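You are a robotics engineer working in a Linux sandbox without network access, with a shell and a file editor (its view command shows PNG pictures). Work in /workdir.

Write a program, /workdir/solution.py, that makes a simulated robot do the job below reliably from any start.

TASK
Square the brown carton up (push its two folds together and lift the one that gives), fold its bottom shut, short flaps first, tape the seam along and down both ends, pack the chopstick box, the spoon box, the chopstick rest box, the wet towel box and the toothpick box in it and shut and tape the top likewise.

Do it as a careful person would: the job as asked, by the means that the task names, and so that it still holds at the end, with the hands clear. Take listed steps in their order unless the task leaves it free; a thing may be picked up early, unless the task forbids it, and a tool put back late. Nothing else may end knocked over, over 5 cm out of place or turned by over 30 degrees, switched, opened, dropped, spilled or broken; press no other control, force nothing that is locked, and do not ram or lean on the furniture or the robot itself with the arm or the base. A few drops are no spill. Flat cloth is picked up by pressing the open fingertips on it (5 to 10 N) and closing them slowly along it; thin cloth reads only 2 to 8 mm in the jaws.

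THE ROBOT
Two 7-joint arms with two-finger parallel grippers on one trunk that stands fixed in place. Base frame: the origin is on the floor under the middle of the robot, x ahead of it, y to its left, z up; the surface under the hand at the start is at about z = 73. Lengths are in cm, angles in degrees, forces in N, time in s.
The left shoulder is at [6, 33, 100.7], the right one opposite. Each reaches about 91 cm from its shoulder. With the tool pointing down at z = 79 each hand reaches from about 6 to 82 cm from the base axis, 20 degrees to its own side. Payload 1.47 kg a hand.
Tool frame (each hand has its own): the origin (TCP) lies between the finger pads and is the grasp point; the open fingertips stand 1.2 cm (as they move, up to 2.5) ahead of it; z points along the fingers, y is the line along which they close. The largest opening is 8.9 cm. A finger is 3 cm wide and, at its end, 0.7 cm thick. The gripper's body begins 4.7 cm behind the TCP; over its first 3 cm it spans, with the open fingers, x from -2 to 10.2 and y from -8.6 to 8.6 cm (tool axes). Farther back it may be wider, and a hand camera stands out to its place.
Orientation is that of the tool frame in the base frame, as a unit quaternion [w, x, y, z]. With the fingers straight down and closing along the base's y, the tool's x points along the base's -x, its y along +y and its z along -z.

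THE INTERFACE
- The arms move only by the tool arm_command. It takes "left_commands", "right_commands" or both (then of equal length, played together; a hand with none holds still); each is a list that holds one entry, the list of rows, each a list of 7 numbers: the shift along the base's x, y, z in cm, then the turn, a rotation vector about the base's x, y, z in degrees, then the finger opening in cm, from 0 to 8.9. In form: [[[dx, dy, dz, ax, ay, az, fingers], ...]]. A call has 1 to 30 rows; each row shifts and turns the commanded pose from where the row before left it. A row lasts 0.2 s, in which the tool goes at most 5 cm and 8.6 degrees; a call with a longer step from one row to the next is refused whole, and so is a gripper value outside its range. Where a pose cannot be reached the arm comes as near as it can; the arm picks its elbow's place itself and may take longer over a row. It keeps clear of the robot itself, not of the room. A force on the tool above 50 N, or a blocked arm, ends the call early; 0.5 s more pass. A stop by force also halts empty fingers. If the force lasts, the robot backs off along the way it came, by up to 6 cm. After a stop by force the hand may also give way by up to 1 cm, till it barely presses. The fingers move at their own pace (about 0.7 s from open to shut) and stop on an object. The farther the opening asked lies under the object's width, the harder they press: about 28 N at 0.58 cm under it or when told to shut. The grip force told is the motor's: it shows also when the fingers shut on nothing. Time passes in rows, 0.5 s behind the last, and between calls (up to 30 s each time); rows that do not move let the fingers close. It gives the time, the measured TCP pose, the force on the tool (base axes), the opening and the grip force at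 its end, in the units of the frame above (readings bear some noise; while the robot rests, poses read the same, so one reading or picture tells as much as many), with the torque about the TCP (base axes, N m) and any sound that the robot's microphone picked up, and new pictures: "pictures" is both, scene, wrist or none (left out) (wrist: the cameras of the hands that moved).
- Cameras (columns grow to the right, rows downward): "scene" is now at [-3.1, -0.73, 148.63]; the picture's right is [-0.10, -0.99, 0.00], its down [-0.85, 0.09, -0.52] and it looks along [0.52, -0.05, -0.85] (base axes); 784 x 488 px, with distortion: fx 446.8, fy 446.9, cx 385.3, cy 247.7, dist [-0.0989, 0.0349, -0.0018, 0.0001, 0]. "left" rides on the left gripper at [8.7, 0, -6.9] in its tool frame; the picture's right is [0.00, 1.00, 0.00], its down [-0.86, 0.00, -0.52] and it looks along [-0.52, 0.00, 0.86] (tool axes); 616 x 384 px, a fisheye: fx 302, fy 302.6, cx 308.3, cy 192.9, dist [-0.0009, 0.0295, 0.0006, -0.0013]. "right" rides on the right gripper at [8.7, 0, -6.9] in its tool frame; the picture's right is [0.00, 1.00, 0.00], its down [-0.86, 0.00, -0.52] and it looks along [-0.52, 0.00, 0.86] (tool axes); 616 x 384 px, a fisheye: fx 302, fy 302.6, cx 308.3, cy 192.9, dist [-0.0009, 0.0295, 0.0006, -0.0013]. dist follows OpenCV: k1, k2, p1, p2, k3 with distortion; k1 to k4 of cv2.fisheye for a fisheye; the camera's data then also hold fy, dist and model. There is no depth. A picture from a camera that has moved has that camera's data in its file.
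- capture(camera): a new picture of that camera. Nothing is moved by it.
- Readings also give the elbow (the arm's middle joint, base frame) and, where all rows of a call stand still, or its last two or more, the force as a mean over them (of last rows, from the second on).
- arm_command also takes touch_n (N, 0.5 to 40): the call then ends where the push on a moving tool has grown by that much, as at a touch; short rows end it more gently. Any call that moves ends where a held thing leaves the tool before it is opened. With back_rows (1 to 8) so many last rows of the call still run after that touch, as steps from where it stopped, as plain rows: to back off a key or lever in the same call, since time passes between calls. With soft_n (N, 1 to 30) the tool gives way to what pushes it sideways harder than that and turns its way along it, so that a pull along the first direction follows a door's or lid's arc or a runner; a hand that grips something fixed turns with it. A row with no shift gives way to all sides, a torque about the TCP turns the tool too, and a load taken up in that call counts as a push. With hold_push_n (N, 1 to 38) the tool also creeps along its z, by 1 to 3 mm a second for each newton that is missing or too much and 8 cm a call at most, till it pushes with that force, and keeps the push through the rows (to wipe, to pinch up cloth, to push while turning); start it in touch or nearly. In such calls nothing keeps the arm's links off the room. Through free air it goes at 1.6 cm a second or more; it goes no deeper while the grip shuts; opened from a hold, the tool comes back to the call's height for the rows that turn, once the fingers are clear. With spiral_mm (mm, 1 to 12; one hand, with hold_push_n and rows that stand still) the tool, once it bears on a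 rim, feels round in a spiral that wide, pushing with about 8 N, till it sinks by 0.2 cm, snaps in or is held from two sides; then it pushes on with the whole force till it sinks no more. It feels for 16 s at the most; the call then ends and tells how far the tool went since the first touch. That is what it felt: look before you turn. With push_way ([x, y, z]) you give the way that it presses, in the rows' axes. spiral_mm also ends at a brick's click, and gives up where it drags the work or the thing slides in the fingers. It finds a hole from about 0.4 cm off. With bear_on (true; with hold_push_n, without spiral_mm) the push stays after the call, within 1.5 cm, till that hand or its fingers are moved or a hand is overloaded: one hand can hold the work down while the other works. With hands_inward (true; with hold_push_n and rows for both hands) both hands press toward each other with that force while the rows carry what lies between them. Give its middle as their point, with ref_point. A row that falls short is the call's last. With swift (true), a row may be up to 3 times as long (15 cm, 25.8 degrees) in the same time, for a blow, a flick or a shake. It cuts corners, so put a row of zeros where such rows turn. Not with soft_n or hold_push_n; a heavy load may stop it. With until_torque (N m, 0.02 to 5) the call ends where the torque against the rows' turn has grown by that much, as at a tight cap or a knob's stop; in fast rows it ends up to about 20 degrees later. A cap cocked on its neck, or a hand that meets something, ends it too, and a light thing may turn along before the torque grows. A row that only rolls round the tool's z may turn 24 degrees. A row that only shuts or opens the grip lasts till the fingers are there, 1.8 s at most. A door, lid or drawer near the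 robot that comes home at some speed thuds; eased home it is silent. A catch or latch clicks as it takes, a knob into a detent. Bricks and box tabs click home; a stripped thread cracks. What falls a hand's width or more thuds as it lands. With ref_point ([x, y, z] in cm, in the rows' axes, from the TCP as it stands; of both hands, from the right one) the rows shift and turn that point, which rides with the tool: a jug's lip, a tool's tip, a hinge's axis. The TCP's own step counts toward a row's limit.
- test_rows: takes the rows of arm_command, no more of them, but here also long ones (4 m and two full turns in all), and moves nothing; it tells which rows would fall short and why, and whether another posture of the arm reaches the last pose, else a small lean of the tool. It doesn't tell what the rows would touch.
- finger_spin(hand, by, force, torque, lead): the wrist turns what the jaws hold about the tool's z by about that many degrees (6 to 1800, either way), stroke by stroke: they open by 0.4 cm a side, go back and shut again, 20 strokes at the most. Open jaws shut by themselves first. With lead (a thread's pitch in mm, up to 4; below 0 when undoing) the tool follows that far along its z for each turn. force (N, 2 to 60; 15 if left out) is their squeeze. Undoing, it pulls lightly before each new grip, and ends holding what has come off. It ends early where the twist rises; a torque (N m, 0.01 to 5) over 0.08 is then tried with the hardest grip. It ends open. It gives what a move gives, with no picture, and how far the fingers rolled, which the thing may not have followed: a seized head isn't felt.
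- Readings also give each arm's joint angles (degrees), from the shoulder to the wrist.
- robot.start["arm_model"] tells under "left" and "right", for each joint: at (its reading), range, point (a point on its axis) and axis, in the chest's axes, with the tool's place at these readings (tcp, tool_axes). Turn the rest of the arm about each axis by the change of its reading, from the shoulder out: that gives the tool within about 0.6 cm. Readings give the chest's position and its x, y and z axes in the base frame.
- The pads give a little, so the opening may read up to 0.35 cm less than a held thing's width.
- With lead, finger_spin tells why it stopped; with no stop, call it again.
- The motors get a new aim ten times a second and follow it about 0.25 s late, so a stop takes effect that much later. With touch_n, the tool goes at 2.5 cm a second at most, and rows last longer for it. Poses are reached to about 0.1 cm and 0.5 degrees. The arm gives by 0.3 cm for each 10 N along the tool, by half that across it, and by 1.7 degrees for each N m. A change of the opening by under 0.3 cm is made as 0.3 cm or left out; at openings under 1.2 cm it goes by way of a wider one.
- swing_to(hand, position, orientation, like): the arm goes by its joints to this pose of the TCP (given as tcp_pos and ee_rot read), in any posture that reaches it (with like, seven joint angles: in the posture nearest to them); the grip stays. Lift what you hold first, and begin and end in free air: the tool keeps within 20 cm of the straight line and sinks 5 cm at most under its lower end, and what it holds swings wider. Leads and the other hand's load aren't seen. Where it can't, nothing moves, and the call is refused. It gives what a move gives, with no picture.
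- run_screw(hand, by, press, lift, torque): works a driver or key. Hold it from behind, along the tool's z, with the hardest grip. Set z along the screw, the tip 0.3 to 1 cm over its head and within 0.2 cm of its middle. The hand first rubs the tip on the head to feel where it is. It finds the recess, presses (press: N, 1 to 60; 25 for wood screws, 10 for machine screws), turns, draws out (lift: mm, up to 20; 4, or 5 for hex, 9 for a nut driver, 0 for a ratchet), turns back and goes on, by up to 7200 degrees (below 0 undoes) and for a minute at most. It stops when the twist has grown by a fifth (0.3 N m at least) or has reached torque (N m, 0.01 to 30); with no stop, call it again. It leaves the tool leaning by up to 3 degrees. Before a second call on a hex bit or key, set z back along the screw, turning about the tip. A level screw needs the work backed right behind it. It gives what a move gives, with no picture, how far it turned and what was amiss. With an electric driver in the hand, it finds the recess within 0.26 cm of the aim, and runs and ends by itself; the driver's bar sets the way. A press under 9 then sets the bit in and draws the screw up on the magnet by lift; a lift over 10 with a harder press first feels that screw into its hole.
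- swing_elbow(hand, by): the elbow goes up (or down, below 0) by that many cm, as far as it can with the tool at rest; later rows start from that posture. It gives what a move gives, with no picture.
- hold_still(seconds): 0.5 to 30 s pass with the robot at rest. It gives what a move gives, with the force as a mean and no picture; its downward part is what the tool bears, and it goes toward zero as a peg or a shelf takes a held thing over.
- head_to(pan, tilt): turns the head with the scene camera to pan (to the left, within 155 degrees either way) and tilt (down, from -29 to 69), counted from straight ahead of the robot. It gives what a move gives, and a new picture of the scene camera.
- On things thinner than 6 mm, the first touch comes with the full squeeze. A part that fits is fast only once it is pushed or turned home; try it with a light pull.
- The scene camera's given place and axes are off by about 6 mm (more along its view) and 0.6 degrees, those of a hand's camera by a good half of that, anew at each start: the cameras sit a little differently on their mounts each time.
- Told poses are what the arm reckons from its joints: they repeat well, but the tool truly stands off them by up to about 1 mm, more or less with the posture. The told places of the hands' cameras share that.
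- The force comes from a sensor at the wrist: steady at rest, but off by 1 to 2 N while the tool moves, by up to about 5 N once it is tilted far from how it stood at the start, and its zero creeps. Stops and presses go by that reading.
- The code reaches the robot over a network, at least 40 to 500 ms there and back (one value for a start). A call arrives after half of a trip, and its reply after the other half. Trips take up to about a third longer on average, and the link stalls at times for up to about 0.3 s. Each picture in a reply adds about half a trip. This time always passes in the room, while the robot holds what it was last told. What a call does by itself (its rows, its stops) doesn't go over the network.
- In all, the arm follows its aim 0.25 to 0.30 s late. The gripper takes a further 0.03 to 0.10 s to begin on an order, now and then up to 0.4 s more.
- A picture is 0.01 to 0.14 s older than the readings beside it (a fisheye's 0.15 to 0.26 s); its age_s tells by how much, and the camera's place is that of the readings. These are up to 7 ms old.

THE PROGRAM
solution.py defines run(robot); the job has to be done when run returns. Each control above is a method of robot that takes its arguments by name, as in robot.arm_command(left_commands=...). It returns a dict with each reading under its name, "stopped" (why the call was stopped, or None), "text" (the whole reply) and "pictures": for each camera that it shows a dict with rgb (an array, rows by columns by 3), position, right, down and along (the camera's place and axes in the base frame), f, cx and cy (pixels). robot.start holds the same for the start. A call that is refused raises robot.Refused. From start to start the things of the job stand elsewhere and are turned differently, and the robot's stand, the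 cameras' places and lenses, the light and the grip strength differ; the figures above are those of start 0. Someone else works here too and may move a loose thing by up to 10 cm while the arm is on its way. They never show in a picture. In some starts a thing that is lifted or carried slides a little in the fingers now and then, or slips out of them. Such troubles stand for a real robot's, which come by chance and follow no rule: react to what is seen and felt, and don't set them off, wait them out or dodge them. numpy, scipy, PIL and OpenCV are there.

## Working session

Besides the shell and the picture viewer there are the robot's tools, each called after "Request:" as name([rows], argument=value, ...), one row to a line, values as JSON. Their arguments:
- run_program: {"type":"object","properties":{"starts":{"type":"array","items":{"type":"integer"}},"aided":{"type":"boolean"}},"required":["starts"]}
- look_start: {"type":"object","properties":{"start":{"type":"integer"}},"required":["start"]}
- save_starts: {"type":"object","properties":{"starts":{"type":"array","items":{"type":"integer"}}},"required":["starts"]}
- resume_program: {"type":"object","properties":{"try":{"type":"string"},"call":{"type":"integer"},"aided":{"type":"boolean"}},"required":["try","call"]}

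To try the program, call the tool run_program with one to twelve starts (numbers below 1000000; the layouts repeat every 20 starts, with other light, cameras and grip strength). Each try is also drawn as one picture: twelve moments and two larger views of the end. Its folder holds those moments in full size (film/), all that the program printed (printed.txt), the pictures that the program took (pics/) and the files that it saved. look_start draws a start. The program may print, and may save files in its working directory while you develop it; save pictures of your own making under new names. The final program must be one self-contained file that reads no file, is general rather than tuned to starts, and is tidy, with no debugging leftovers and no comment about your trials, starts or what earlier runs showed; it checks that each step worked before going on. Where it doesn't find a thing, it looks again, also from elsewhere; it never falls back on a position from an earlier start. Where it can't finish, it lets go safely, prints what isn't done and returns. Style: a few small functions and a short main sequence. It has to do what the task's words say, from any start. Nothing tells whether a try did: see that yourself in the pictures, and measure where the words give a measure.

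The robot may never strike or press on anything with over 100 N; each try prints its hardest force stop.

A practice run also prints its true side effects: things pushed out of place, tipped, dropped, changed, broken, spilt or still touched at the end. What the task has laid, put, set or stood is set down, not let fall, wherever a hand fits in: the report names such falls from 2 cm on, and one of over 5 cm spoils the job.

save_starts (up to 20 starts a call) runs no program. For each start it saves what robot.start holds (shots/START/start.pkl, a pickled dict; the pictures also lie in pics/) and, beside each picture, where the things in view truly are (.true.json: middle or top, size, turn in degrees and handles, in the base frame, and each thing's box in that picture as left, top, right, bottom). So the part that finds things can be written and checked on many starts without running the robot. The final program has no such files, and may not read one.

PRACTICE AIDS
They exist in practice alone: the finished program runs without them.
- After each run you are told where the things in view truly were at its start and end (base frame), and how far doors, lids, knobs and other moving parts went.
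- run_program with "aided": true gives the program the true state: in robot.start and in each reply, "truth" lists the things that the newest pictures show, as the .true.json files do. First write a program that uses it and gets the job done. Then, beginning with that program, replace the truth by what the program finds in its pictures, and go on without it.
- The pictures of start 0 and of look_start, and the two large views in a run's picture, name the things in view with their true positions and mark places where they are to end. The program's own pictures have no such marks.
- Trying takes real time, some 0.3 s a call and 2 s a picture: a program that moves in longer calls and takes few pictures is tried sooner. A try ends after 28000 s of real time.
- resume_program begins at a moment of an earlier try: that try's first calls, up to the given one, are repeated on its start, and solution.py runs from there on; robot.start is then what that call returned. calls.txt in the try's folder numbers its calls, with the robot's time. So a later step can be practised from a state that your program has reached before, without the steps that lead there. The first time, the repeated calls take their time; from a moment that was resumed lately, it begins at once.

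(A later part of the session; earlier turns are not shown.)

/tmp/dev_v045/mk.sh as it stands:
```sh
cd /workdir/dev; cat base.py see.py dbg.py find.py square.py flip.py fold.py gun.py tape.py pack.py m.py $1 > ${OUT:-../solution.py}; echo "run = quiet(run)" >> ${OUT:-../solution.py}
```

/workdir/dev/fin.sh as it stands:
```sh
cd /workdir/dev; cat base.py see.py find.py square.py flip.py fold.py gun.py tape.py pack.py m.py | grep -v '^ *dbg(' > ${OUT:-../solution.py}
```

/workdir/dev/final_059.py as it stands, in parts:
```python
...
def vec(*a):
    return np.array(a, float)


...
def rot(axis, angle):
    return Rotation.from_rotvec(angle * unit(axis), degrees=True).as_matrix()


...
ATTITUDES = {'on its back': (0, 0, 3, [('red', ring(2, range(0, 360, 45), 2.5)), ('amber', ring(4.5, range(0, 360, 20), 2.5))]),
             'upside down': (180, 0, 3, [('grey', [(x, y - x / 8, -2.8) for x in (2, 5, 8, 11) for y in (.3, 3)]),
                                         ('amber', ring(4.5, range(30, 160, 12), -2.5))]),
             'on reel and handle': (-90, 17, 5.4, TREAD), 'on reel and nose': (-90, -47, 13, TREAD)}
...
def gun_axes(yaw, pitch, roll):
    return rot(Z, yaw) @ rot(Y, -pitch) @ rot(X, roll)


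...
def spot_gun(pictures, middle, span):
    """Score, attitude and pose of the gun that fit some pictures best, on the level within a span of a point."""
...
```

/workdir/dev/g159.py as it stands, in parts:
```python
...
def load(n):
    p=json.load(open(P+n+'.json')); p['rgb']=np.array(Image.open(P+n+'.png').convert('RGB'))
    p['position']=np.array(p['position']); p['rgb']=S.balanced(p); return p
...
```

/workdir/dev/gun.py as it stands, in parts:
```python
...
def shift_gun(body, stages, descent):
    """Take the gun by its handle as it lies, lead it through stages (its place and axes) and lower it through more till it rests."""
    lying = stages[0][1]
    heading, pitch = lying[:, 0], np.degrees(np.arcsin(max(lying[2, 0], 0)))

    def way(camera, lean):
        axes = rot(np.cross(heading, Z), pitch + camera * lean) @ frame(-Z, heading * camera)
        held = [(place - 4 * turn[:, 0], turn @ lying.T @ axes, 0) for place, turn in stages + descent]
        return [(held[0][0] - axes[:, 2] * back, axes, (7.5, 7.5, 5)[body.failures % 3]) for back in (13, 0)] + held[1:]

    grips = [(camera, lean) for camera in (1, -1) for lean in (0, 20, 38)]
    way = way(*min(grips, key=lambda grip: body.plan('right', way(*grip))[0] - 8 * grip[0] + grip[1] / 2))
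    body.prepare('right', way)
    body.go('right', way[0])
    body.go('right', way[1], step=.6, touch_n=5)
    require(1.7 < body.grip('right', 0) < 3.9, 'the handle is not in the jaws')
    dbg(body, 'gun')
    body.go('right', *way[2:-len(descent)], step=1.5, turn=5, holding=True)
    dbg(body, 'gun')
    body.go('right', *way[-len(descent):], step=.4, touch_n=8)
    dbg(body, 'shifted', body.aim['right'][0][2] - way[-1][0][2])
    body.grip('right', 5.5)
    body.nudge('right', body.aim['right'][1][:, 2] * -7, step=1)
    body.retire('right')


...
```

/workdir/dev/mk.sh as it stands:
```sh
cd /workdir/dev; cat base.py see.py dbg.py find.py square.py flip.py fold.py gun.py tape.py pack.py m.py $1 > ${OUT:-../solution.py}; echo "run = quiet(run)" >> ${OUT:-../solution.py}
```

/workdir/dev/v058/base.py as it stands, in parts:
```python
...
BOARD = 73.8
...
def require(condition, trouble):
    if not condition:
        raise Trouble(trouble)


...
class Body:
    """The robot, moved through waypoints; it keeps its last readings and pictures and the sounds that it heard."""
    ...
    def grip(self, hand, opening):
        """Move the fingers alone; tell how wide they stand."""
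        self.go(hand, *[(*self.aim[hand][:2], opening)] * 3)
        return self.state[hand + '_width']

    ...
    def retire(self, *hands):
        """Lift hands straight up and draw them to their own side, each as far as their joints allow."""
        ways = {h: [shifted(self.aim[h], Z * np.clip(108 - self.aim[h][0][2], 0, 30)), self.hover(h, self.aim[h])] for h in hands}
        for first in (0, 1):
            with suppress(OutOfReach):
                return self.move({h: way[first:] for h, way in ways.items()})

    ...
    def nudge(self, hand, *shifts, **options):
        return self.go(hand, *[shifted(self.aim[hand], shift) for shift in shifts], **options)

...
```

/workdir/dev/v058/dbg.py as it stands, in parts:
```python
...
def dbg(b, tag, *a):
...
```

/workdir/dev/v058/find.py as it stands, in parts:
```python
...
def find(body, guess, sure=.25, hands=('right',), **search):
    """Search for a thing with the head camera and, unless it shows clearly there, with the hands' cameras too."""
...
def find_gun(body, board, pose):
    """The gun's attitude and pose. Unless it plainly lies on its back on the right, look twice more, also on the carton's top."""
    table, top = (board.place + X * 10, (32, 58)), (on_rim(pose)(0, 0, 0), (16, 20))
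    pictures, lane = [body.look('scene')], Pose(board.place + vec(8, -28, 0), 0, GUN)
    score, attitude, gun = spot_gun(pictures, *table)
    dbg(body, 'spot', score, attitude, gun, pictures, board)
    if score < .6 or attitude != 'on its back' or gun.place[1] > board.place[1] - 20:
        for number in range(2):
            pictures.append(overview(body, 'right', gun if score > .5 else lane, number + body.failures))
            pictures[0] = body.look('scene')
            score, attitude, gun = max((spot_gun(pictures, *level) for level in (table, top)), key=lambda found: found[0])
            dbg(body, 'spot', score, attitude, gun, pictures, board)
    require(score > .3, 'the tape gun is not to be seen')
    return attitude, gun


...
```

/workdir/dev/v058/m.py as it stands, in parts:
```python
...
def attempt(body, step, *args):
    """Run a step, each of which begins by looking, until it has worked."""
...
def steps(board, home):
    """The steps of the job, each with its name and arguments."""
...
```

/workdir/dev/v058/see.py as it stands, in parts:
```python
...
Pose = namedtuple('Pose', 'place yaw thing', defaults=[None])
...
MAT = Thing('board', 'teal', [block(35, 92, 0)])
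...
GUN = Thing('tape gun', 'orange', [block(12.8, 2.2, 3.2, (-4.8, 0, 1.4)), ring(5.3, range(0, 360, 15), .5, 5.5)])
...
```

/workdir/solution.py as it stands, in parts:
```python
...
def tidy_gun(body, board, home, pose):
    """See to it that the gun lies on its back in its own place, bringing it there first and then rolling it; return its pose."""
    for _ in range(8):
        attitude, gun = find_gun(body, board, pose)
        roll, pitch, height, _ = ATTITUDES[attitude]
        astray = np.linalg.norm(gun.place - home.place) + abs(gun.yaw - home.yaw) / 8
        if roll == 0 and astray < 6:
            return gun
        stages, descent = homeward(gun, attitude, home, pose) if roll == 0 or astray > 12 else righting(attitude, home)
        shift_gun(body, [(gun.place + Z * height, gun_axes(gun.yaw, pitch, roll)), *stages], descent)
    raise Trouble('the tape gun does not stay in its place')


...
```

View /workdir/v/a.png

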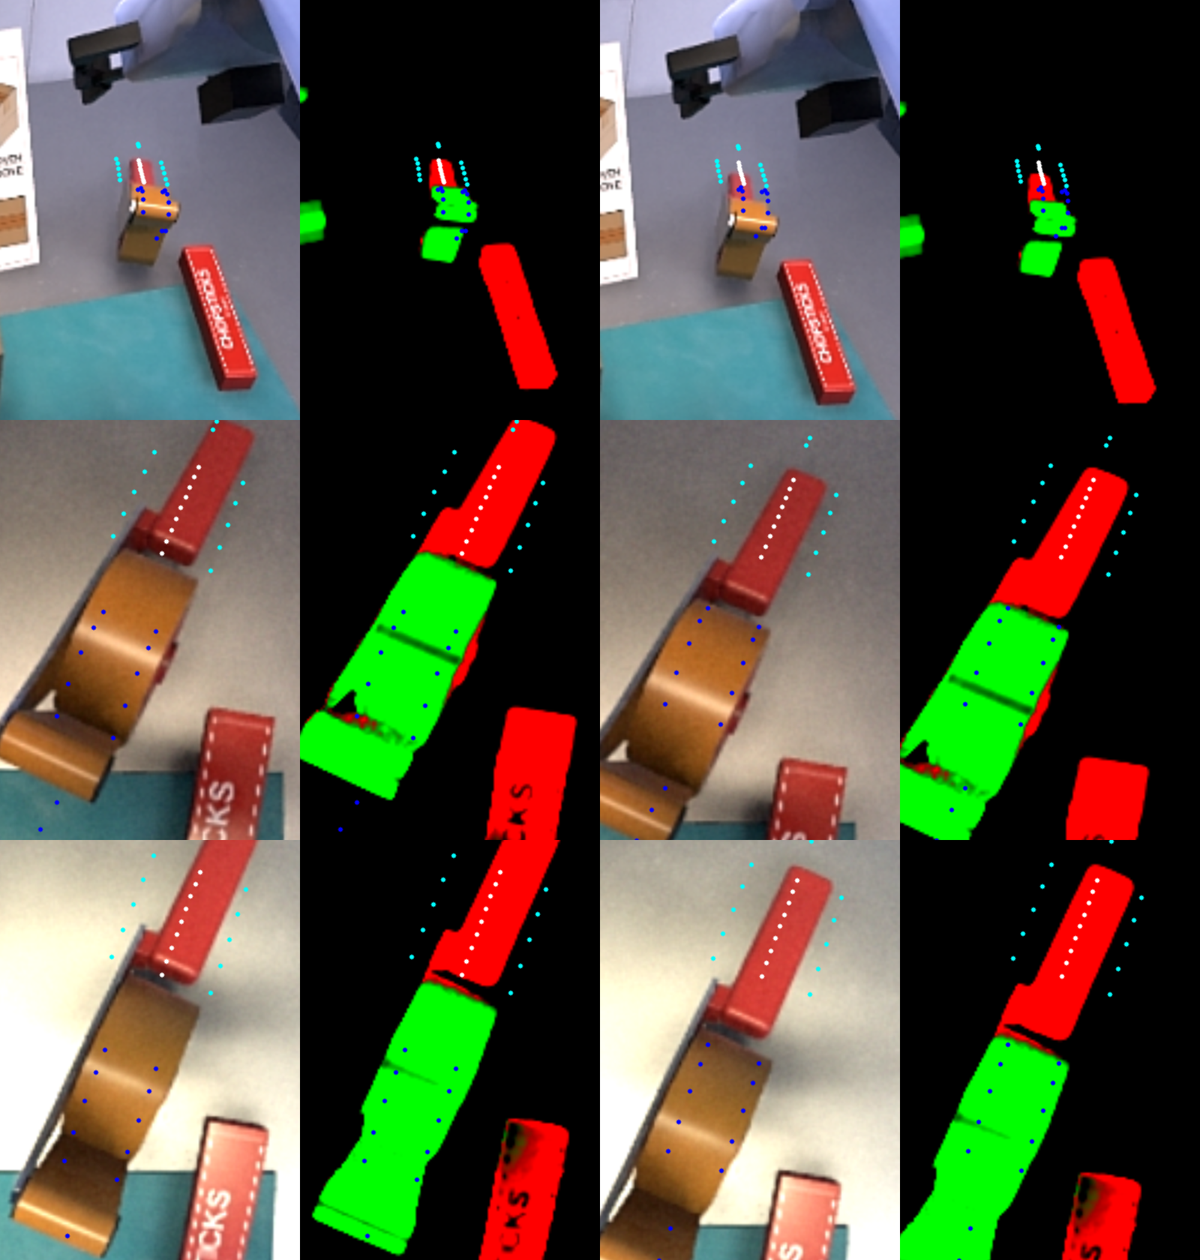

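```bash
cd /workdir; cat > dev/g159c.py <<'E'
import sys, glob, pickle, numpy as np, importlib.util
from multiprocessing import Pool
spec=importlib.util.spec_from_file_location('S','/workdir/dev/final_059.py'); S=importlib.util.module_from_spec(spec); spec.loader.exec_module(S)
import cv2; cv2.setNumThreads(1)
np.set_printoptions(precision=1, suppress=True, linewidth=200)
def one(f):
    try: d=pickle.load(open(f,'rb'))
    except Exception as e: return None
    if not isinstance(d,dict) or len(d.get('pictures',[]))<3: return None
    t=d['truth']
    if '060_' in f: t=dict(centre=[68.9,-47.8,77.9],yaw=160,tilt=90)
    if not t: return None
    b=d['board'][0]; lvl=d['found'][2][0]
    mid=b+S.X*10 if lvl[2]<75 else lvl
    sc,att,g=S.spot_gun(d['pictures'],mid,(32,58) if lvl[2]<75 else (16,20))
    sc2,att2,g2=S.spot_gun(d['pictures'][1:],g.place,(5,5))
    def err(att,g):
        roll,pitch,h,_=S.ATTITUDES[att]; c=g.place+S.Z*h+S.gun_axes(g.yaw,pitch,roll)@S.vec(4.1,1.7,0)
        return np.r_[((c-t['centre'])@S.rot(S.Z,g.yaw)),(g.yaw-t['yaw']+180)%360-180]
    return f'{f[5:]:28s} {g.place[:2]} {att:18s} {sc:.2f} {err(att,g)} | {att2 if att2!=att else "":12s} {sc2:.2f} {err(att2,g2)} tilt {t["tilt"]}'
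if __name__=='__main__':
    with Pool(6) as p:
        for r in p.map(one,sorted(glob.glob('runs/*/spot*.pkl'))):
            if r: print(r)
E
nproc; time python3 dev/g159c.py > /tmp/c.txt; wc -l /tmp/c.txt; cut -c1-170 /tmp/c.txt | tail -110
```

```text
2
36 /tmp/c.txt
037_start1/spot020.pkl       [58.5 -4.5] on reel and nose   0.73 [ 0.8  0.6  0.  10. ] |              0.63 [1.8 0.5 0.  6. ] tilt 90
037_start1/spot023.pkl       [100.5 -15.5] upside down        0.37 [-32.5  21.1 -24.5 110. ] | on reel and handle 0.00 [-17.  -30.7 -22.5  26. ] tilt 90
037_start1/spot026.pkl       [100.5 -15.5] upside down        0.36 [-32.5  21.1 -24.5 110. ] | on reel and handle 0.00 [-17.  -30.7 -22.5  26. ] tilt 90
037_start1/spot029.pkl       [100.5 -15.5] upside down        0.37 [-32.5  21.1 -24.5 110. ] | on reel and handle 0.00 [-17.  -30.7 -22.5  26. ] tilt 90
037_start1/spot032.pkl       [100.5 -15.5] upside down        0.37 [-32.5  21.1 -24.5 110. ] | on reel and handle 0.00 [-17.  -30.7 -22.5  26. ] tilt 90
037_start1/spot035.pkl       [100.5 -15.5] upside down        0.37 [-32.5  21.1 -24.5 110. ] | on reel and handle 0.00 [-17.  -30.7 -22.5  26. ] tilt 90
037_start1/spot038.pkl       [100.5 -15. ] upside down        0.19 [-32.7  20.6 -24.5 110. ] |              0.01 [-21.7  32.  -24.5 138. ] tilt 90
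037_start4/spot038.pkl       [ 39.5 -12. ] on reel and nose   0.32 [  5.6  19.6  18.8 -29. ] | upside down  0.01 [ 16.   11.5  13.  -17. ] tilt 90
037_start4/spot044.pkl       [ 59.  -21.5] on reel and nose   0.86 [-0.7 -0.   0.1  3. ] |              0.80 [-0.7 -0.2  0.1 -1. ] tilt 90
037_start8/spot021.pkl       [ 47.  -41.5] on reel and handle 1.03 [-0.5 -0.1 -0.2  3. ] |              1.10 [-0.2  0.4 -0.2  3. ] tilt 90
037_start8/spot045.pkl       [ 45. -35.] on reel and handle 0.53 [-0.2  0.1 -0.5  0. ] |              0.62 [ 0.3  0.2 -0.5  0. ] tilt 90
039_start0/spot022.pkl       [ 37.5 -31.5] on reel and handle 0.98 [0.9 0.2 0.1 0. ] |              0.87 [1.3 0.2 0.1 4. ] tilt 90
039_start0/spot034.pkl       [ 32. -30.] on reel and handle 0.58 [ 2.9  0.3  0.9 -7. ] |              0.47 [ 2.9  0.4  0.9 -3. ] tilt 90
039_start0/spot037.pkl       [ 31.5 -30.5] on reel and handle 0.57 [ 2.4 -0.1  0.9 -3. ] |              0.50 [3.4 0.  0.9 1. ] tilt 90
039_start0/spot040.pkl       [ 29.5 -29.5] on reel and handle 0.69 [ 0.4  0.   0.9 -3. ] | on reel and nose 0.64 [-1.5  0.2  4.7 -3. ] tilt 90
039_start0/spot043.pkl       [ 30. -29.] on reel and handle 0.70 [ 0.8  0.6  0.9 -3. ] |              0.61 [ 0.9  0.1  0.9 -3. ] tilt 90
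039_start0/spot046.pkl       [ 32.  -29.5] on reel and handle 0.63 [ 2.8  0.4  0.9 -3. ] |              0.52 [ 2.8  0.4  0.9 -3. ] tilt 90
039_start0/spot049.pkl       [ 31.5 -29.5] on reel and handle 0.60 [ 2.4  0.3  0.9 -3. ] |              0.47 [ 2.4  0.3  0.9 -3. ] tilt 90
039_start13/spot048.pkl      [ 40. -44.] on reel and nose   0.39 [-0.1 -0.7  0.1  8. ] |              0.32 [ 0.   0.5  0.1 -4. ] tilt 90
039_start19/spot040.pkl      [ 54.  -32.5] on reel and nose   1.00 [-0.4 -0.1  0.1  5. ] |              0.94 [-0.3 -0.3  0.1  1. ] tilt 90
039_start19/spot043.pkl      [ 36.  -42.5] on reel and nose   0.54 [-0.3 -0.5  0.1  4. ] |              0.50 [-0.3  0.3  0.1 -4. ] tilt 90
039_start4/spot033.pkl       [ 50. -40.] on reel and handle 0.33 [ -5.   -3.3  -3.7 131. ] |              0.26 [ 2.7 -7.3 -3.7 51. ] tilt 90
039_start4/spot036.pkl       [ 50.  -40.5] on reel and handle 0.35 [ -5.5  -2.2  -3.7 135. ] |              0.27 [ -5.5  -2.2  -3.7 135. ] tilt 90
039_start4/spot039.pkl       [ 50.  -40.5] on reel and handle 0.33 [ -5.5  -2.2  -3.7 135. ] |              0.26 [ -5.5  -2.2  -3.7 135. ] tilt 90
039_start4/spot042.pkl       [ 49.5 -40.5] on reel and handle 0.35 [ -5.2  -1.9  -3.7 135. ] |              0.27 [ -5.2  -1.9  -3.7 135. ] tilt 90
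039_start4/spot045.pkl       [ 49.5 -40.5] on reel and handle 0.39 [ -5.3  -0.5  -3.7 143. ] |              0.30 [ -5.5  -2.9  -3.7 135. ] tilt 90
039_start4/spot048.pkl       [ 49.5 -41. ] on reel and handle 0.37 [ -5.6  -0.1  -3.7 143. ] | on reel and nose 0.36 [ -9.1   2.3   0.1 171. ] tilt 90
039_start8/spot020.pkl       [ 42. -38.] upside down        0.23 [ 0.2 -0.6 -1.2 -4. ] |              0.37 [-0.2 -0.  -1.2 -4. ] tilt 169
039_start8/spot023.pkl       [ 41.5 -38.5] upside down        0.13 [ -0.5  -1.   -1.2 -16. ] |              0.14 [ 0.8  0.9 -1.2 -4. ] tilt 169
039_start8/spot026.pkl       [ 41.5 -38. ] upside down        0.22 [ 0.2 -0.3 -1.2 -8. ] |              0.38 [ 0.3  0.4 -1.2 -4. ] tilt 169
039_start8/spot029.pkl       [ 42. -38.] upside down        0.48 [ 0.3 -0.3 -1.2  0. ] |              0.68 [-0.2 -0.2 -1.2  0. ] tilt 169
039_start8/spot032.pkl       [ 42.5 -38. ] upside down        0.25 [ 0.  -0.7 -1.1 -4. ] |              0.40 [ 0.1 -0.2 -1.1 -4. ] tilt 169
039_start8/spot035.pkl       [ 42. -38.] upside down        0.14 [ -0.1  -0.7  -1.1 -12. ] |              0.16 [ 0.6  0.3 -1.1 -4. ] tilt 169
039_start8/spot038.pkl       [ 42.  -37.5] upside down        0.23 [ 0.6 -0.2 -1.1 -4. ] |              0.40 [ 0.1  0.3 -1.1 -4. ] tilt 169
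060_start159/spot003.pkl     [ 69.5 -47.5] on reel and handle 0.83 [ 4.  -0.5  0.9  0. ] |              1.07 [ 1.1 -0.2  0.9 -4. ] tilt 90
060_start159/spot006.pkl     [ 69.5 -47.5] on reel and handle 0.81 [ 3.9 -0.5  0.9  4. ] |              1.07 [1.1 0.1 0.9 0. ] tilt 90
real	1m38.453s
user	2m22.749s
sys	0m37.081s
```

```bash
cd /workdir; mkdir -p dev/v059; cp dev/{base,see,find,square,flip,fold,gun,tape,pack,m}.py dev/v059/
python3 - <<'E'
def sub(f,a,b):
    s=open(f).read(); assert s.count(a)==1,(f,a,s.count(a)); open(f,'w').write(s.replace(a,b))
sub('dev/find.py','''            score, attitude, gun = max((spot_gun(pictures, *level) for level in (table, top)), key=lambda found: found[0])
            dbg(body, 'spot', score, attitude, gun, pictures, board)
''','''            score, attitude, gun = best(spot_gun(pictures, *table), spot_gun(pictures, *top))
            dbg(body, 'spot', score, attitude, gun, pictures, board)
        score, attitude, gun = best((score, attitude, gun), spot_gun(pictures[1:], gun.place, (5, 5)))
        dbg(body, 'spot', score, attitude, gun, pictures, board)
''')
sub('dev/find.py','''Unless it plainly lies on its back on the right, look twice more, also on the carton's top."""
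''','''Unless it plainly lies on its back on the right, look twice more, also on the carton's top,
    and go by these closer views alone where they fit better."""
    best = partial(max, key=lambda found: found[0])
''')
sub('dev/gun.py','''    require(1.7 < body.grip('right', 0) < 3.9, 'the handle is not in the jaws')
''','''    if body.grip('right', 0) > 3.9:  # a finger is on the side plate, ahead of the handle
        body.grip('right', 7.5)
        body.nudge('right', heading * -3, step=.6, touch_n=5)
    require(1.7 < body.grip('right', 0) < 3.9, 'the handle is not in the jaws')
''')
E
cat > dev/x_g.py <<'E'


TRIES = 3
def run(robot):
    body = Body(robot)
    body.retire('right')
    board = Pose(vec(40, -11.5, BOARD), 0, MAT)
    home = Pose(vec(35, -40.5, BOARD), 0, GUN)
    guess = steps(board, home)[3][2]
    print(attempt(body, tidy_gun, board, home, guess)[:2])
E
sh dev/mk.sh x_g.py; python3 -c "import solution"
```

```text
(no output)
```

Request:
resume_program(try="059_start159", call=178, aided=true)

```text
start 159: the program ran to its end; ended at 519 s after 66 calls; force stops 0; side effects: none; picture: runs/061_start159/film.png
truly, at the start (base frame, cm): brown carton middle [40.1, -3.6, 74.0], turned -90.0 degrees; chopstick box middle [50.4, -51.6, 75.3], turned -10.0 degrees; brown carton inside top [35.6, -3.6, 82.6], turned -90.0 degrees; spoon box middle [28.7, 21.8, 75.6], turned -88.0 degrees; chopstick rest box middle [36.7, 21.3, 75.3], turned -93.0 degrees; wet towel box middle [44.7, 21.8, 75.6], turned -89.0 degrees; toothpick box middle [57.4, 15.8, 75.4], turned -79.0 degrees; brown carton back wall middle [40.0, -20.6, 75.0], turned to 178.0 degrees (shut 90.0, open 0.0); brown carton back top flap middle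 [49.4, -20.6, 75.0], turned to 0.0 degrees (shut 90.0, open 0.0); teal prep board middle [40.4, -10.7, 73.4], turned -90.0 degrees; brown carton back bottom flap middle [30.6, -20.5, 75.0], turned to 0.0 degrees (shut 90.0, open 0.0); brown carton front top flap middle [49.4, -3.7, 74.0], turned to 0.0 degrees (shut 90.0, open 0.0); brown carton left wall middle [40.1, -0.1, 74.7], turned to 2.0 degrees (shut 90.0, open 0.0); brown carton left top flap middle [49.1, -0.1, 74.7], turned to 0.0 degrees (shut 90.0, open 0.0); brown carton front bottom flap middle [30.7, -3.6, 74.0], turned to 0.0 degrees (shut 90.0, open 0.0); brown carton left bottom flap middle [31.1, 0.0, 74.7], turned to 0.0 degrees (shut 90.0, open 0.0)
truly, at the end (base frame, cm): brown carton middle [39.3, -5.5, 87.4], turned -97.0 degrees; chopstick box middle [50.4, -51.7, 75.3], turned -10.0 degrees; brown carton inside top [47.9, -6.6, 91.9], turned -97.0 degrees; spoon box middle [28.7, 21.8, 75.6], turned -88.0 degrees; chopstick rest box middle [36.7, 21.3, 75.3], turned -93.0 degrees; wet towel box middle [44.7, 21.8, 75.6], turned -89.0 degrees; toothpick box middle [57.4, 15.8, 75.4], turned -79.0 degrees; brown carton right bottom flap middle [46.9, -14.4, 92.1], turned to 90.0 degrees (shut 90.0, open 0.0); brown carton right wall middle [46.3, -18.7, 87.4], turned to 90.0 degrees (shut 90.0, open 0.0); brown carton front bottom flap middle [43.5, -6.0, 92.5], turned to 90.3 degrees (shut 90.0, open 0.0); brown carton back bottom flap middle [52.2, -7.1, 92.5], turned to 90.1 degrees (shut 90.0, open 0.0); brown carton left bottom flap middle [48.9, 1.2, 92.1], turned to 90.0 degrees (shut 90.0, open 0.0); brown carton left wall middle [49.4, 5.5, 87.4], turned to 90.0 degrees (shut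 90.0, open 0.0); brown carton back wall middle [56.5, -7.7, 87.4], turned to 90.0 degrees (shut 90.0, open 0.0); brown carton right top flap middle [46.3, -18.7, 78.5], turned to -0.0 degrees (shut 90.0, open 0.0)
truly, parts that move: brown carton back wall turns from 90 (shut) to 0 (open) degrees: 178 at the start, 90 to 178 on the way, 90 at the end; brown carton back top flap turns from 90 (shut) to 0 (open) degrees: 0 at the start, 0 to 0.8 on the way, 0.8 at the end; brown carton back bottom flap turns from 90 (shut) to 0 (open) degrees: 0 at the start, 0 to 90.1 on the way, 90.1 at the end; brown carton front top flap turns from 90 (shut) to 0 (open) degrees: 0 at the start, 0 to 0.9 on the way, 0.9 at the end; brown carton left wall turns from 90 (shut) to 0 (open) degrees: 2 at the start, 2 to 90 on the way, 90 at the end; brown carton left top flap turns from 90 (shut) to 0 (open) degrees: 0 at the start, 0 to 0 on the way, 0 at the end; brown carton front bottom flap turns from 90 (shut) to 0 (open) degrees: 0 at the start, 0 to 90.3 on the way, 90.3 at the end; brown carton left bottom flap turns from 90 (shut) to 0 (open) degrees: 0 at the start, 0 to 90 on the way, 90 at the end
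```

```bash
cd /workdir; cat runs/061_start159/printed.txt | cut -c1-220 | grep -v '^left_\|^right_'
```

```text
  364 spot 0.63 on reel and handle [ 69.5 -47.5  73.8] 156 truth None
  364 swing right 9.1 [ -3. -49.   9. 125.   5.  80.   5.]
  377 spot 0.83 on reel and handle [ 69.5 -47.5  73.8] 156 truth None
  377 swing right 5.3 [ -3. -57.  10. 138.   5.  56.   5.]
  388 spot 0.83 on reel and handle [ 69.5 -47.5  73.8] 160 truth None
  388 spot 1.07 on reel and handle [ 72.  -49.   73.8] 156 truth None
  388 swing right 25.0 [  2. -39.   7. 113.   3. 103.  32.]
  408 gun [-7.2  0.1 -0.2] 90 T [-0.13, -0.15, 0.1] F [-0.3, -0.2, 0.3]
  422 gun [-7.5  0.   2.3] 90 T [-0.26, 0.35, -0.01] F [0.0, 0.3, -3.7]
      moved red tape gun [47.3, -33.2, 93.4] [38.9, -38.1, 79.9] 30.0 90
  432 shifted 5.52 r[ 32.5 -41.8  82.6]F[ 0  0 -2]w3.4
      moved red tape gun [38.9, -38.1, 79.9] [37.3, -39.0, 78.7] 31.0 90
  439 spot 0.93 on reel and handle [ 32.5 -40.   73.8] 32 truth ([37.3, -39.0, 78.7], 31.0, 90)
  439 swing right 3.9 [ -0. -49.   8. 125.   4.  80.   6.]
  449 spot 0.96 on reel and handle [ 34.  -40.5  73.8] 28 truth ([37.3, -39.0, 78.7], 31.0, 90)
  449 swing right 18.4 [  39.  -27.   -8.  107.  153.  -64. -145.]
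  463 spot 1.03 on reel and handle [ 34.  -40.5  73.8] 28 truth ([37.3, -39.0, 78.7], 31.0, 90)
  463 spot 1.04 on reel and handle [ 33.5 -41.   73.8] 28 truth ([37.3, -39.0, 78.7], 31.0, 90)
  463 swing right 32.4 [-48. -55.  23. 119.  35. 102. -50.]
  486 gun [ 8.2 -0.1  1.7] 90 T [-0.1, 0.07, -0.07] F [0.4, 0.3, 0.2]
      moved red tape gun [37.3, -38.8, 78.7] [39.1, -38.8, 80.6] 3.0 45
  490 gun [ 8.  -0.   1.9] 45 T [-0.14, 0.4, -0.02] F [0.0, 0.3, -3.8]
      moved red tape gun [39.1, -38.8, 80.6] [39.1, -38.9, 78.9] 3.0 45
  492 shifted 0.53 r[ 31.  -40.9  78.3]F[ 0  0 -4]w3.4
  500 spot 0.67 on reel and nose [ 28.5 -36.   73.8] -12 truth None
  500 swing right 4.3 [ -0. -49.   8. 125.   4.  80.   6.]
  508 spot 0.91 on its back [ 34.  -44.   73.8] 0 truth None
  508 swing right 15.8 [-70. -80.  26. 133.  60.  91. -39.]
  518 spot 0.99 on its back [ 34.5 -44.   73.8] 0 truth None
  518 spot 1.05 on its back [ 35.  -44.5  73.8] 0 truth None
(array([ 35. , -44.5,  73.8]), 0)
                                                                                                                                                                                                                            
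```

```bash
cd /workdir; tail -2 runs/061_start159/calls.txt; grep -h -A12 "shifted" runs/0*/printed.txt | grep "spot.*on its back" | cut -c1-130 | tail -30
sh dev/mk.sh x_g.py; sed -i 's/if roll == 0 and astray < 6:/if roll == 0 and astray < 2.5:/' solution.py; grep -n "astray" solution.py
```

```text
243 518.4 s arm_command
244 518.5 s capture
  457 spot 0.91 on its back [ 39.  -31.5  73.8] -4 truth None
  566 spot 0.92 on its back [ 58.  -30.   73.8] -8 truth None
  800 spot 0.86 on its back [ 62.  -32.   73.8] -4 truth None
 1042 spot 0.87 on its back [ 62.  -32.5  73.8] -8 truth None
 1280 spot 0.89 on its back [ 62.  -32.   73.8] -8 truth None
  330 spot 0.92 on its back [ 41.  -42.5  73.8] 0 truth None
  440 spot 0.61 on its back [ 40.5 -47.   73.8] 44 truth None
  483 spot 0.92 on its back [ 40.  -42.5  73.8] 0 truth None
  628 spot 0.92 on its back [ 40.5 -42.5  73.8] 0 truth None
  825 spot 0.9 on its back [ 37.5 -42.5  73.8] -12 truth None
  372 spot 0.94 on its back [ 36.  -42.   73.8] 0 truth None
  510 spot 0.92 on its back [ 36.5 -42.   73.8] 0 truth None
  722 spot 1.04 on its back [ 33.  -43.5  73.8] -8 truth None
  734 spot 0.95 on its back [ 33.  -43.   73.8] -8 truth None
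  902 spot 0.91 on its back [ 37.  -42.   73.8] 0 truth None
  351 spot 0.84 on its back [ 35.5 -44.   73.8] 16 truth None
  390 spot 0.9 on its back [ 39.5 -35.5  73.8] 0 truth None
  386 spot 0.64 on its back [ 46.5 -40.   73.8] 8 truth None
 1121 spot 0.9 on its back [ 43.5 -35.5  73.8] -12 truth None
  516 spot 0.71 on its back [ 61.  -38.5  73.8] 32 truth None
  558 spot 0.87 on its back [ 61.5 -26.5  73.8] 0 truth None
  508 spot 0.91 on its back [ 34.  -44.   73.8] 0 truth None
  518 spot 0.99 on its back [ 34.5 -44.   73.8] 0 truth None
  518 spot 1.05 on its back [ 35.  -44.5  73.8] 0 truth None
979:        astray = np.linalg.norm(gun.place - home.place) + abs(gun.yaw - home.yaw) / 8
980:        if roll == 0 and astray < 2.5:
982:        stages, descent = homeward(gun, attitude, home, pose) if roll == 0 or astray > 12 else righting(attitude, home)
```

Request:
resume_program(try="061_start159", call=244, aided=true)

```text
start 159: the program ran to its end; ended at 556 s after 16 calls; force stops 0; side effects: none; picture: runs/062_start159/film.png
truly, at the start (base frame, cm): brown carton middle [40.1, -3.6, 74.0], turned -90.0 degrees; chopstick box middle [50.4, -51.6, 75.3], turned -10.0 degrees; brown carton inside top [35.6, -3.6, 82.6], turned -90.0 degrees; spoon box middle [28.7, 21.8, 75.6], turned -88.0 degrees; chopstick rest box middle [36.7, 21.3, 75.3], turned -93.0 degrees; wet towel box middle [44.7, 21.8, 75.6], turned -89.0 degrees; toothpick box middle [57.4, 15.8, 75.4], turned -79.0 degrees; brown carton back wall middle [40.0, -20.6, 75.0], turned to 178.0 degrees (shut 90.0, open 0.0); brown carton back top flap middle [49.4, -20.6, 75.0], turned to 0.0 degrees (shut 90.0, open 0.0); teal prep board middle [40.4,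 -10.7, 73.4], turned -90.0 degrees; brown carton back bottom flap middle [30.6, -20.5, 75.0], turned to 0.0 degrees (shut 90.0, open 0.0); brown carton front top flap middle [49.4, -3.7, 74.0], turned to 0.0 degrees (shut 90.0, open 0.0); brown carton left wall middle [40.1, -0.1, 74.7], turned to 2.0 degrees (shut 90.0, open 0.0); brown carton left top flap middle [49.1, -0.1, 74.7], turned to 0.0 degrees (shut 90.0, open 0.0); brown carton front bottom flap middle [30.7, -3.6, 74.0], turned to 0.0 degrees (shut 90.0, open 0.0); brown carton left bottom flap middle [31.1, 0.0, 74.7], turned to 0.0 degrees (shut 90.0, open 0.0)
truly, at the end (base frame, cm): brown carton middle [39.3, -5.5, 87.4], turned -97.0 degrees; chopstick box middle [50.4, -51.9, 75.3], turned -10.0 degrees; brown carton inside top [47.9, -6.6, 91.9], turned -97.0 degrees; spoon box middle [28.7, 21.8, 75.6], turned -88.0 degrees; chopstick rest box middle [36.7, 21.3, 75.3], turned -93.0 degrees; wet towel box middle [44.7, 21.8, 75.6], turned -89.0 degrees; toothpick box middle [57.4, 15.8, 75.4], turned -79.0 degrees; brown carton right bottom flap middle [46.9, -14.4, 92.1], turned to 90.0 degrees (shut 90.0, open 0.0); brown carton front bottom flap middle [43.5, -6.0, 92.5], turned to 90.3 degrees (shut 90.0, open 0.0); brown carton right wall middle [46.3, -18.7, 87.4], turned to 90.0 degrees (shut 90.0, open 0.0); brown carton left bottom flap middle [48.9, 1.2, 92.1], turned to 90.0 degrees (shut 90.0, open 0.0); brown carton back bottom flap middle [52.2, -7.1, 92.5], turned to 90.1 degrees (shut 90.0, open 0.0); brown carton left wall middle [49.4, 5.5, 87.4], turned to 90.0 degrees (shut 90.0, open 0.0); brown carton right top flap middle [46.3, -18.7, 78.5], turned to -0.0 degrees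 (shut 90.0, open 0.0)
truly, parts that move: brown carton back wall turns from 90 (shut) to 0 (open) degrees: 178 at the start, 90 to 178 on the way, 90 at the end; brown carton back top flap turns from 90 (shut) to 0 (open) degrees: 0 at the start, 0 to 0 on the way, 0 at the end; brown carton back bottom flap turns from 90 (shut) to 0 (open) degrees: 0 at the start, 0 to 90.1 on the way, 90.1 at the end; brown carton front top flap turns from 90 (shut) to 0 (open) degrees: 0 at the start, 0 to 0.9 on the way, 0.9 at the end; brown carton left wall turns from 90 (shut) to 0 (open) degrees: 2 at the start, 2 to 90 on the way, 90 at the end; brown carton left top flap turns from 90 (shut) to 0 (open) degrees: 0 at the start, 0 to 0 on the way, 0 at the end; brown carton front bottom flap turns from 90 (shut) to 0 (open) degrees: 0 at the start, 0 to 90.3 on the way, 90.3 at the end; brown carton left bottom flap turns from 90 (shut) to 0 (open) degrees: 0 at the start, 0 to 90 on the way, 90 at the end
```

```bash
cd /workdir; cat runs/062_start159/printed.txt | cut -c1-220 | grep -v '^left_\|^right_'
```

```text
  513 spot 0.9 on its back [ 33.  -44.5  73.8] 4 truth None
  513 swing right 22.4 [ 61. -44. -22. 111. -16. 110.  35.]
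  531 gun [ 8.4 -1.7  0.2] 0 T [-0.09, 0.03, -0.07] F [1.3, -1.6, 3.1]
  536 gun [ 8.4 -1.8  0.5] 3 T [-0.14, 0.43, 0.01] F [-0.1, 0.4, -3.7]
      moved red tape gun [50.0, -38.8, 94.3] [39.6, -38.9, 76.7] -1.0 0
  550 shifted 1.19 r[ 31.2 -40.5  77. ]F[ 0  0 -1]w2.2
  556 spot 0.93 on its back [ 35.  -39.5  73.8] 0 truth None
(array([ 35. , -39.5,  73.8]), 0)
                                                                                                                                                                                                                            
```

```bash
cd /workdir; python3 - <<'E'
import glob,re,numpy as np
R=[]
for f in sorted(glob.glob('runs/0[45]*/printed.txt')):
    L=open(f).read().splitlines()
    sv=[re.search(r'survey GUN \[\s*(\S+)\s+(\S+)\s*\] (\S+)',l) for l in L]; sv=[np.array([float(x) for x in m.groups()]) for m in sv if m]
    if len(sv)<2: continue
    home=(sv[0]+sv[1])/2
    sp=[re.search(r'spot (\S+) on its back \[\s*(\S+)\s+(\S+)\s+\S+\s*\] (\S+)',l) for l in L]; sp=[np.array([float(x) for x in m.groups()]) for m in sp if m]
    a=[round(float(np.linalg.norm(s[1:3]-home[:2])+abs(s[3]-home[2])/8),1) for s in sp]
    R+=a
    if max(a,default=0)>3: print(f[5:20],a)
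print(len(R),np.percentile(R,[50,90,95,99]))
E
```

```text
040_start43/pri [1.2, 1.2, 30.1, 29.1, 29.6, 5.6, 5.6, 5.7, 5.6, 5.6, 5.6, 5.6, 5.6, 5.6]
042_start63/pri [1.0, 1.0, 1.6, 1.6, 4.2]
045_start75/pri [2.1, 2.1, 2.5, 2.5, 3.6]
045_start77/pri [0.5, 0.5, 0.6, 0.6, 4.6, 0.6]
045_start98/pri [2.4, 2.4, 15.6, 1.0, 1.0, 1.0, 1.0, 1.0]
046_start98/pri [2.5, 2.5, 4.0]
055_start121/pr [2.3, 2.3, 3.2, 3.2, 3.0]
056_start122/pr [2.3, 2.3, 3.1, 3.1, 3.1]
313 [ 1.4    2.5    3.76  14.412]
```

```bash
cd /workdir; sed -i 's/if roll == 0 and astray < 6:/if roll == 0 and astray < 4.5:/' dev/gun.py; sh dev/fin.sh; cp solution.py dev/final_063.py; diff dev/final_059.py solution.py; grep -n "dbg\|truth\|open(" solution.py; python3 -m pyflakes solution.py 2>&1 | head; python3 -c "import solution"
```

```text
508c508,510
<     """The gun's attitude and pose. Unless it plainly lies on its back on the right, look twice more, also on the carton's top."""
---
>     """The gun's attitude and pose. Unless it plainly lies on its back on the right, look twice more, also on the carton's top,
>     and go by these closer views alone where they fit better."""
>     best = partial(max, key=lambda found: found[0])
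516c518,519
<             score, attitude, gun = max((spot_gun(pictures, *level) for level in (table, top)), key=lambda found: found[0])
---
>             score, attitude, gun = best(spot_gun(pictures, *table), spot_gun(pictures, *top))
>         score, attitude, gun = best((score, attitude, gun), spot_gun(pictures[1:], gun.place, (5, 5)))
841a845,847
>     if body.grip('right', 0) > 3.9:  # a finger is on the side plate, ahead of the handle
>         body.grip('right', 7.5)
>         body.nudge('right', heading * -3, step=.6, touch_n=5)
879c885
<         if roll == 0 and astray < 6:
---
>         if roll == 0 and astray < 4.5:
python3.13: No module named pyflakes
```

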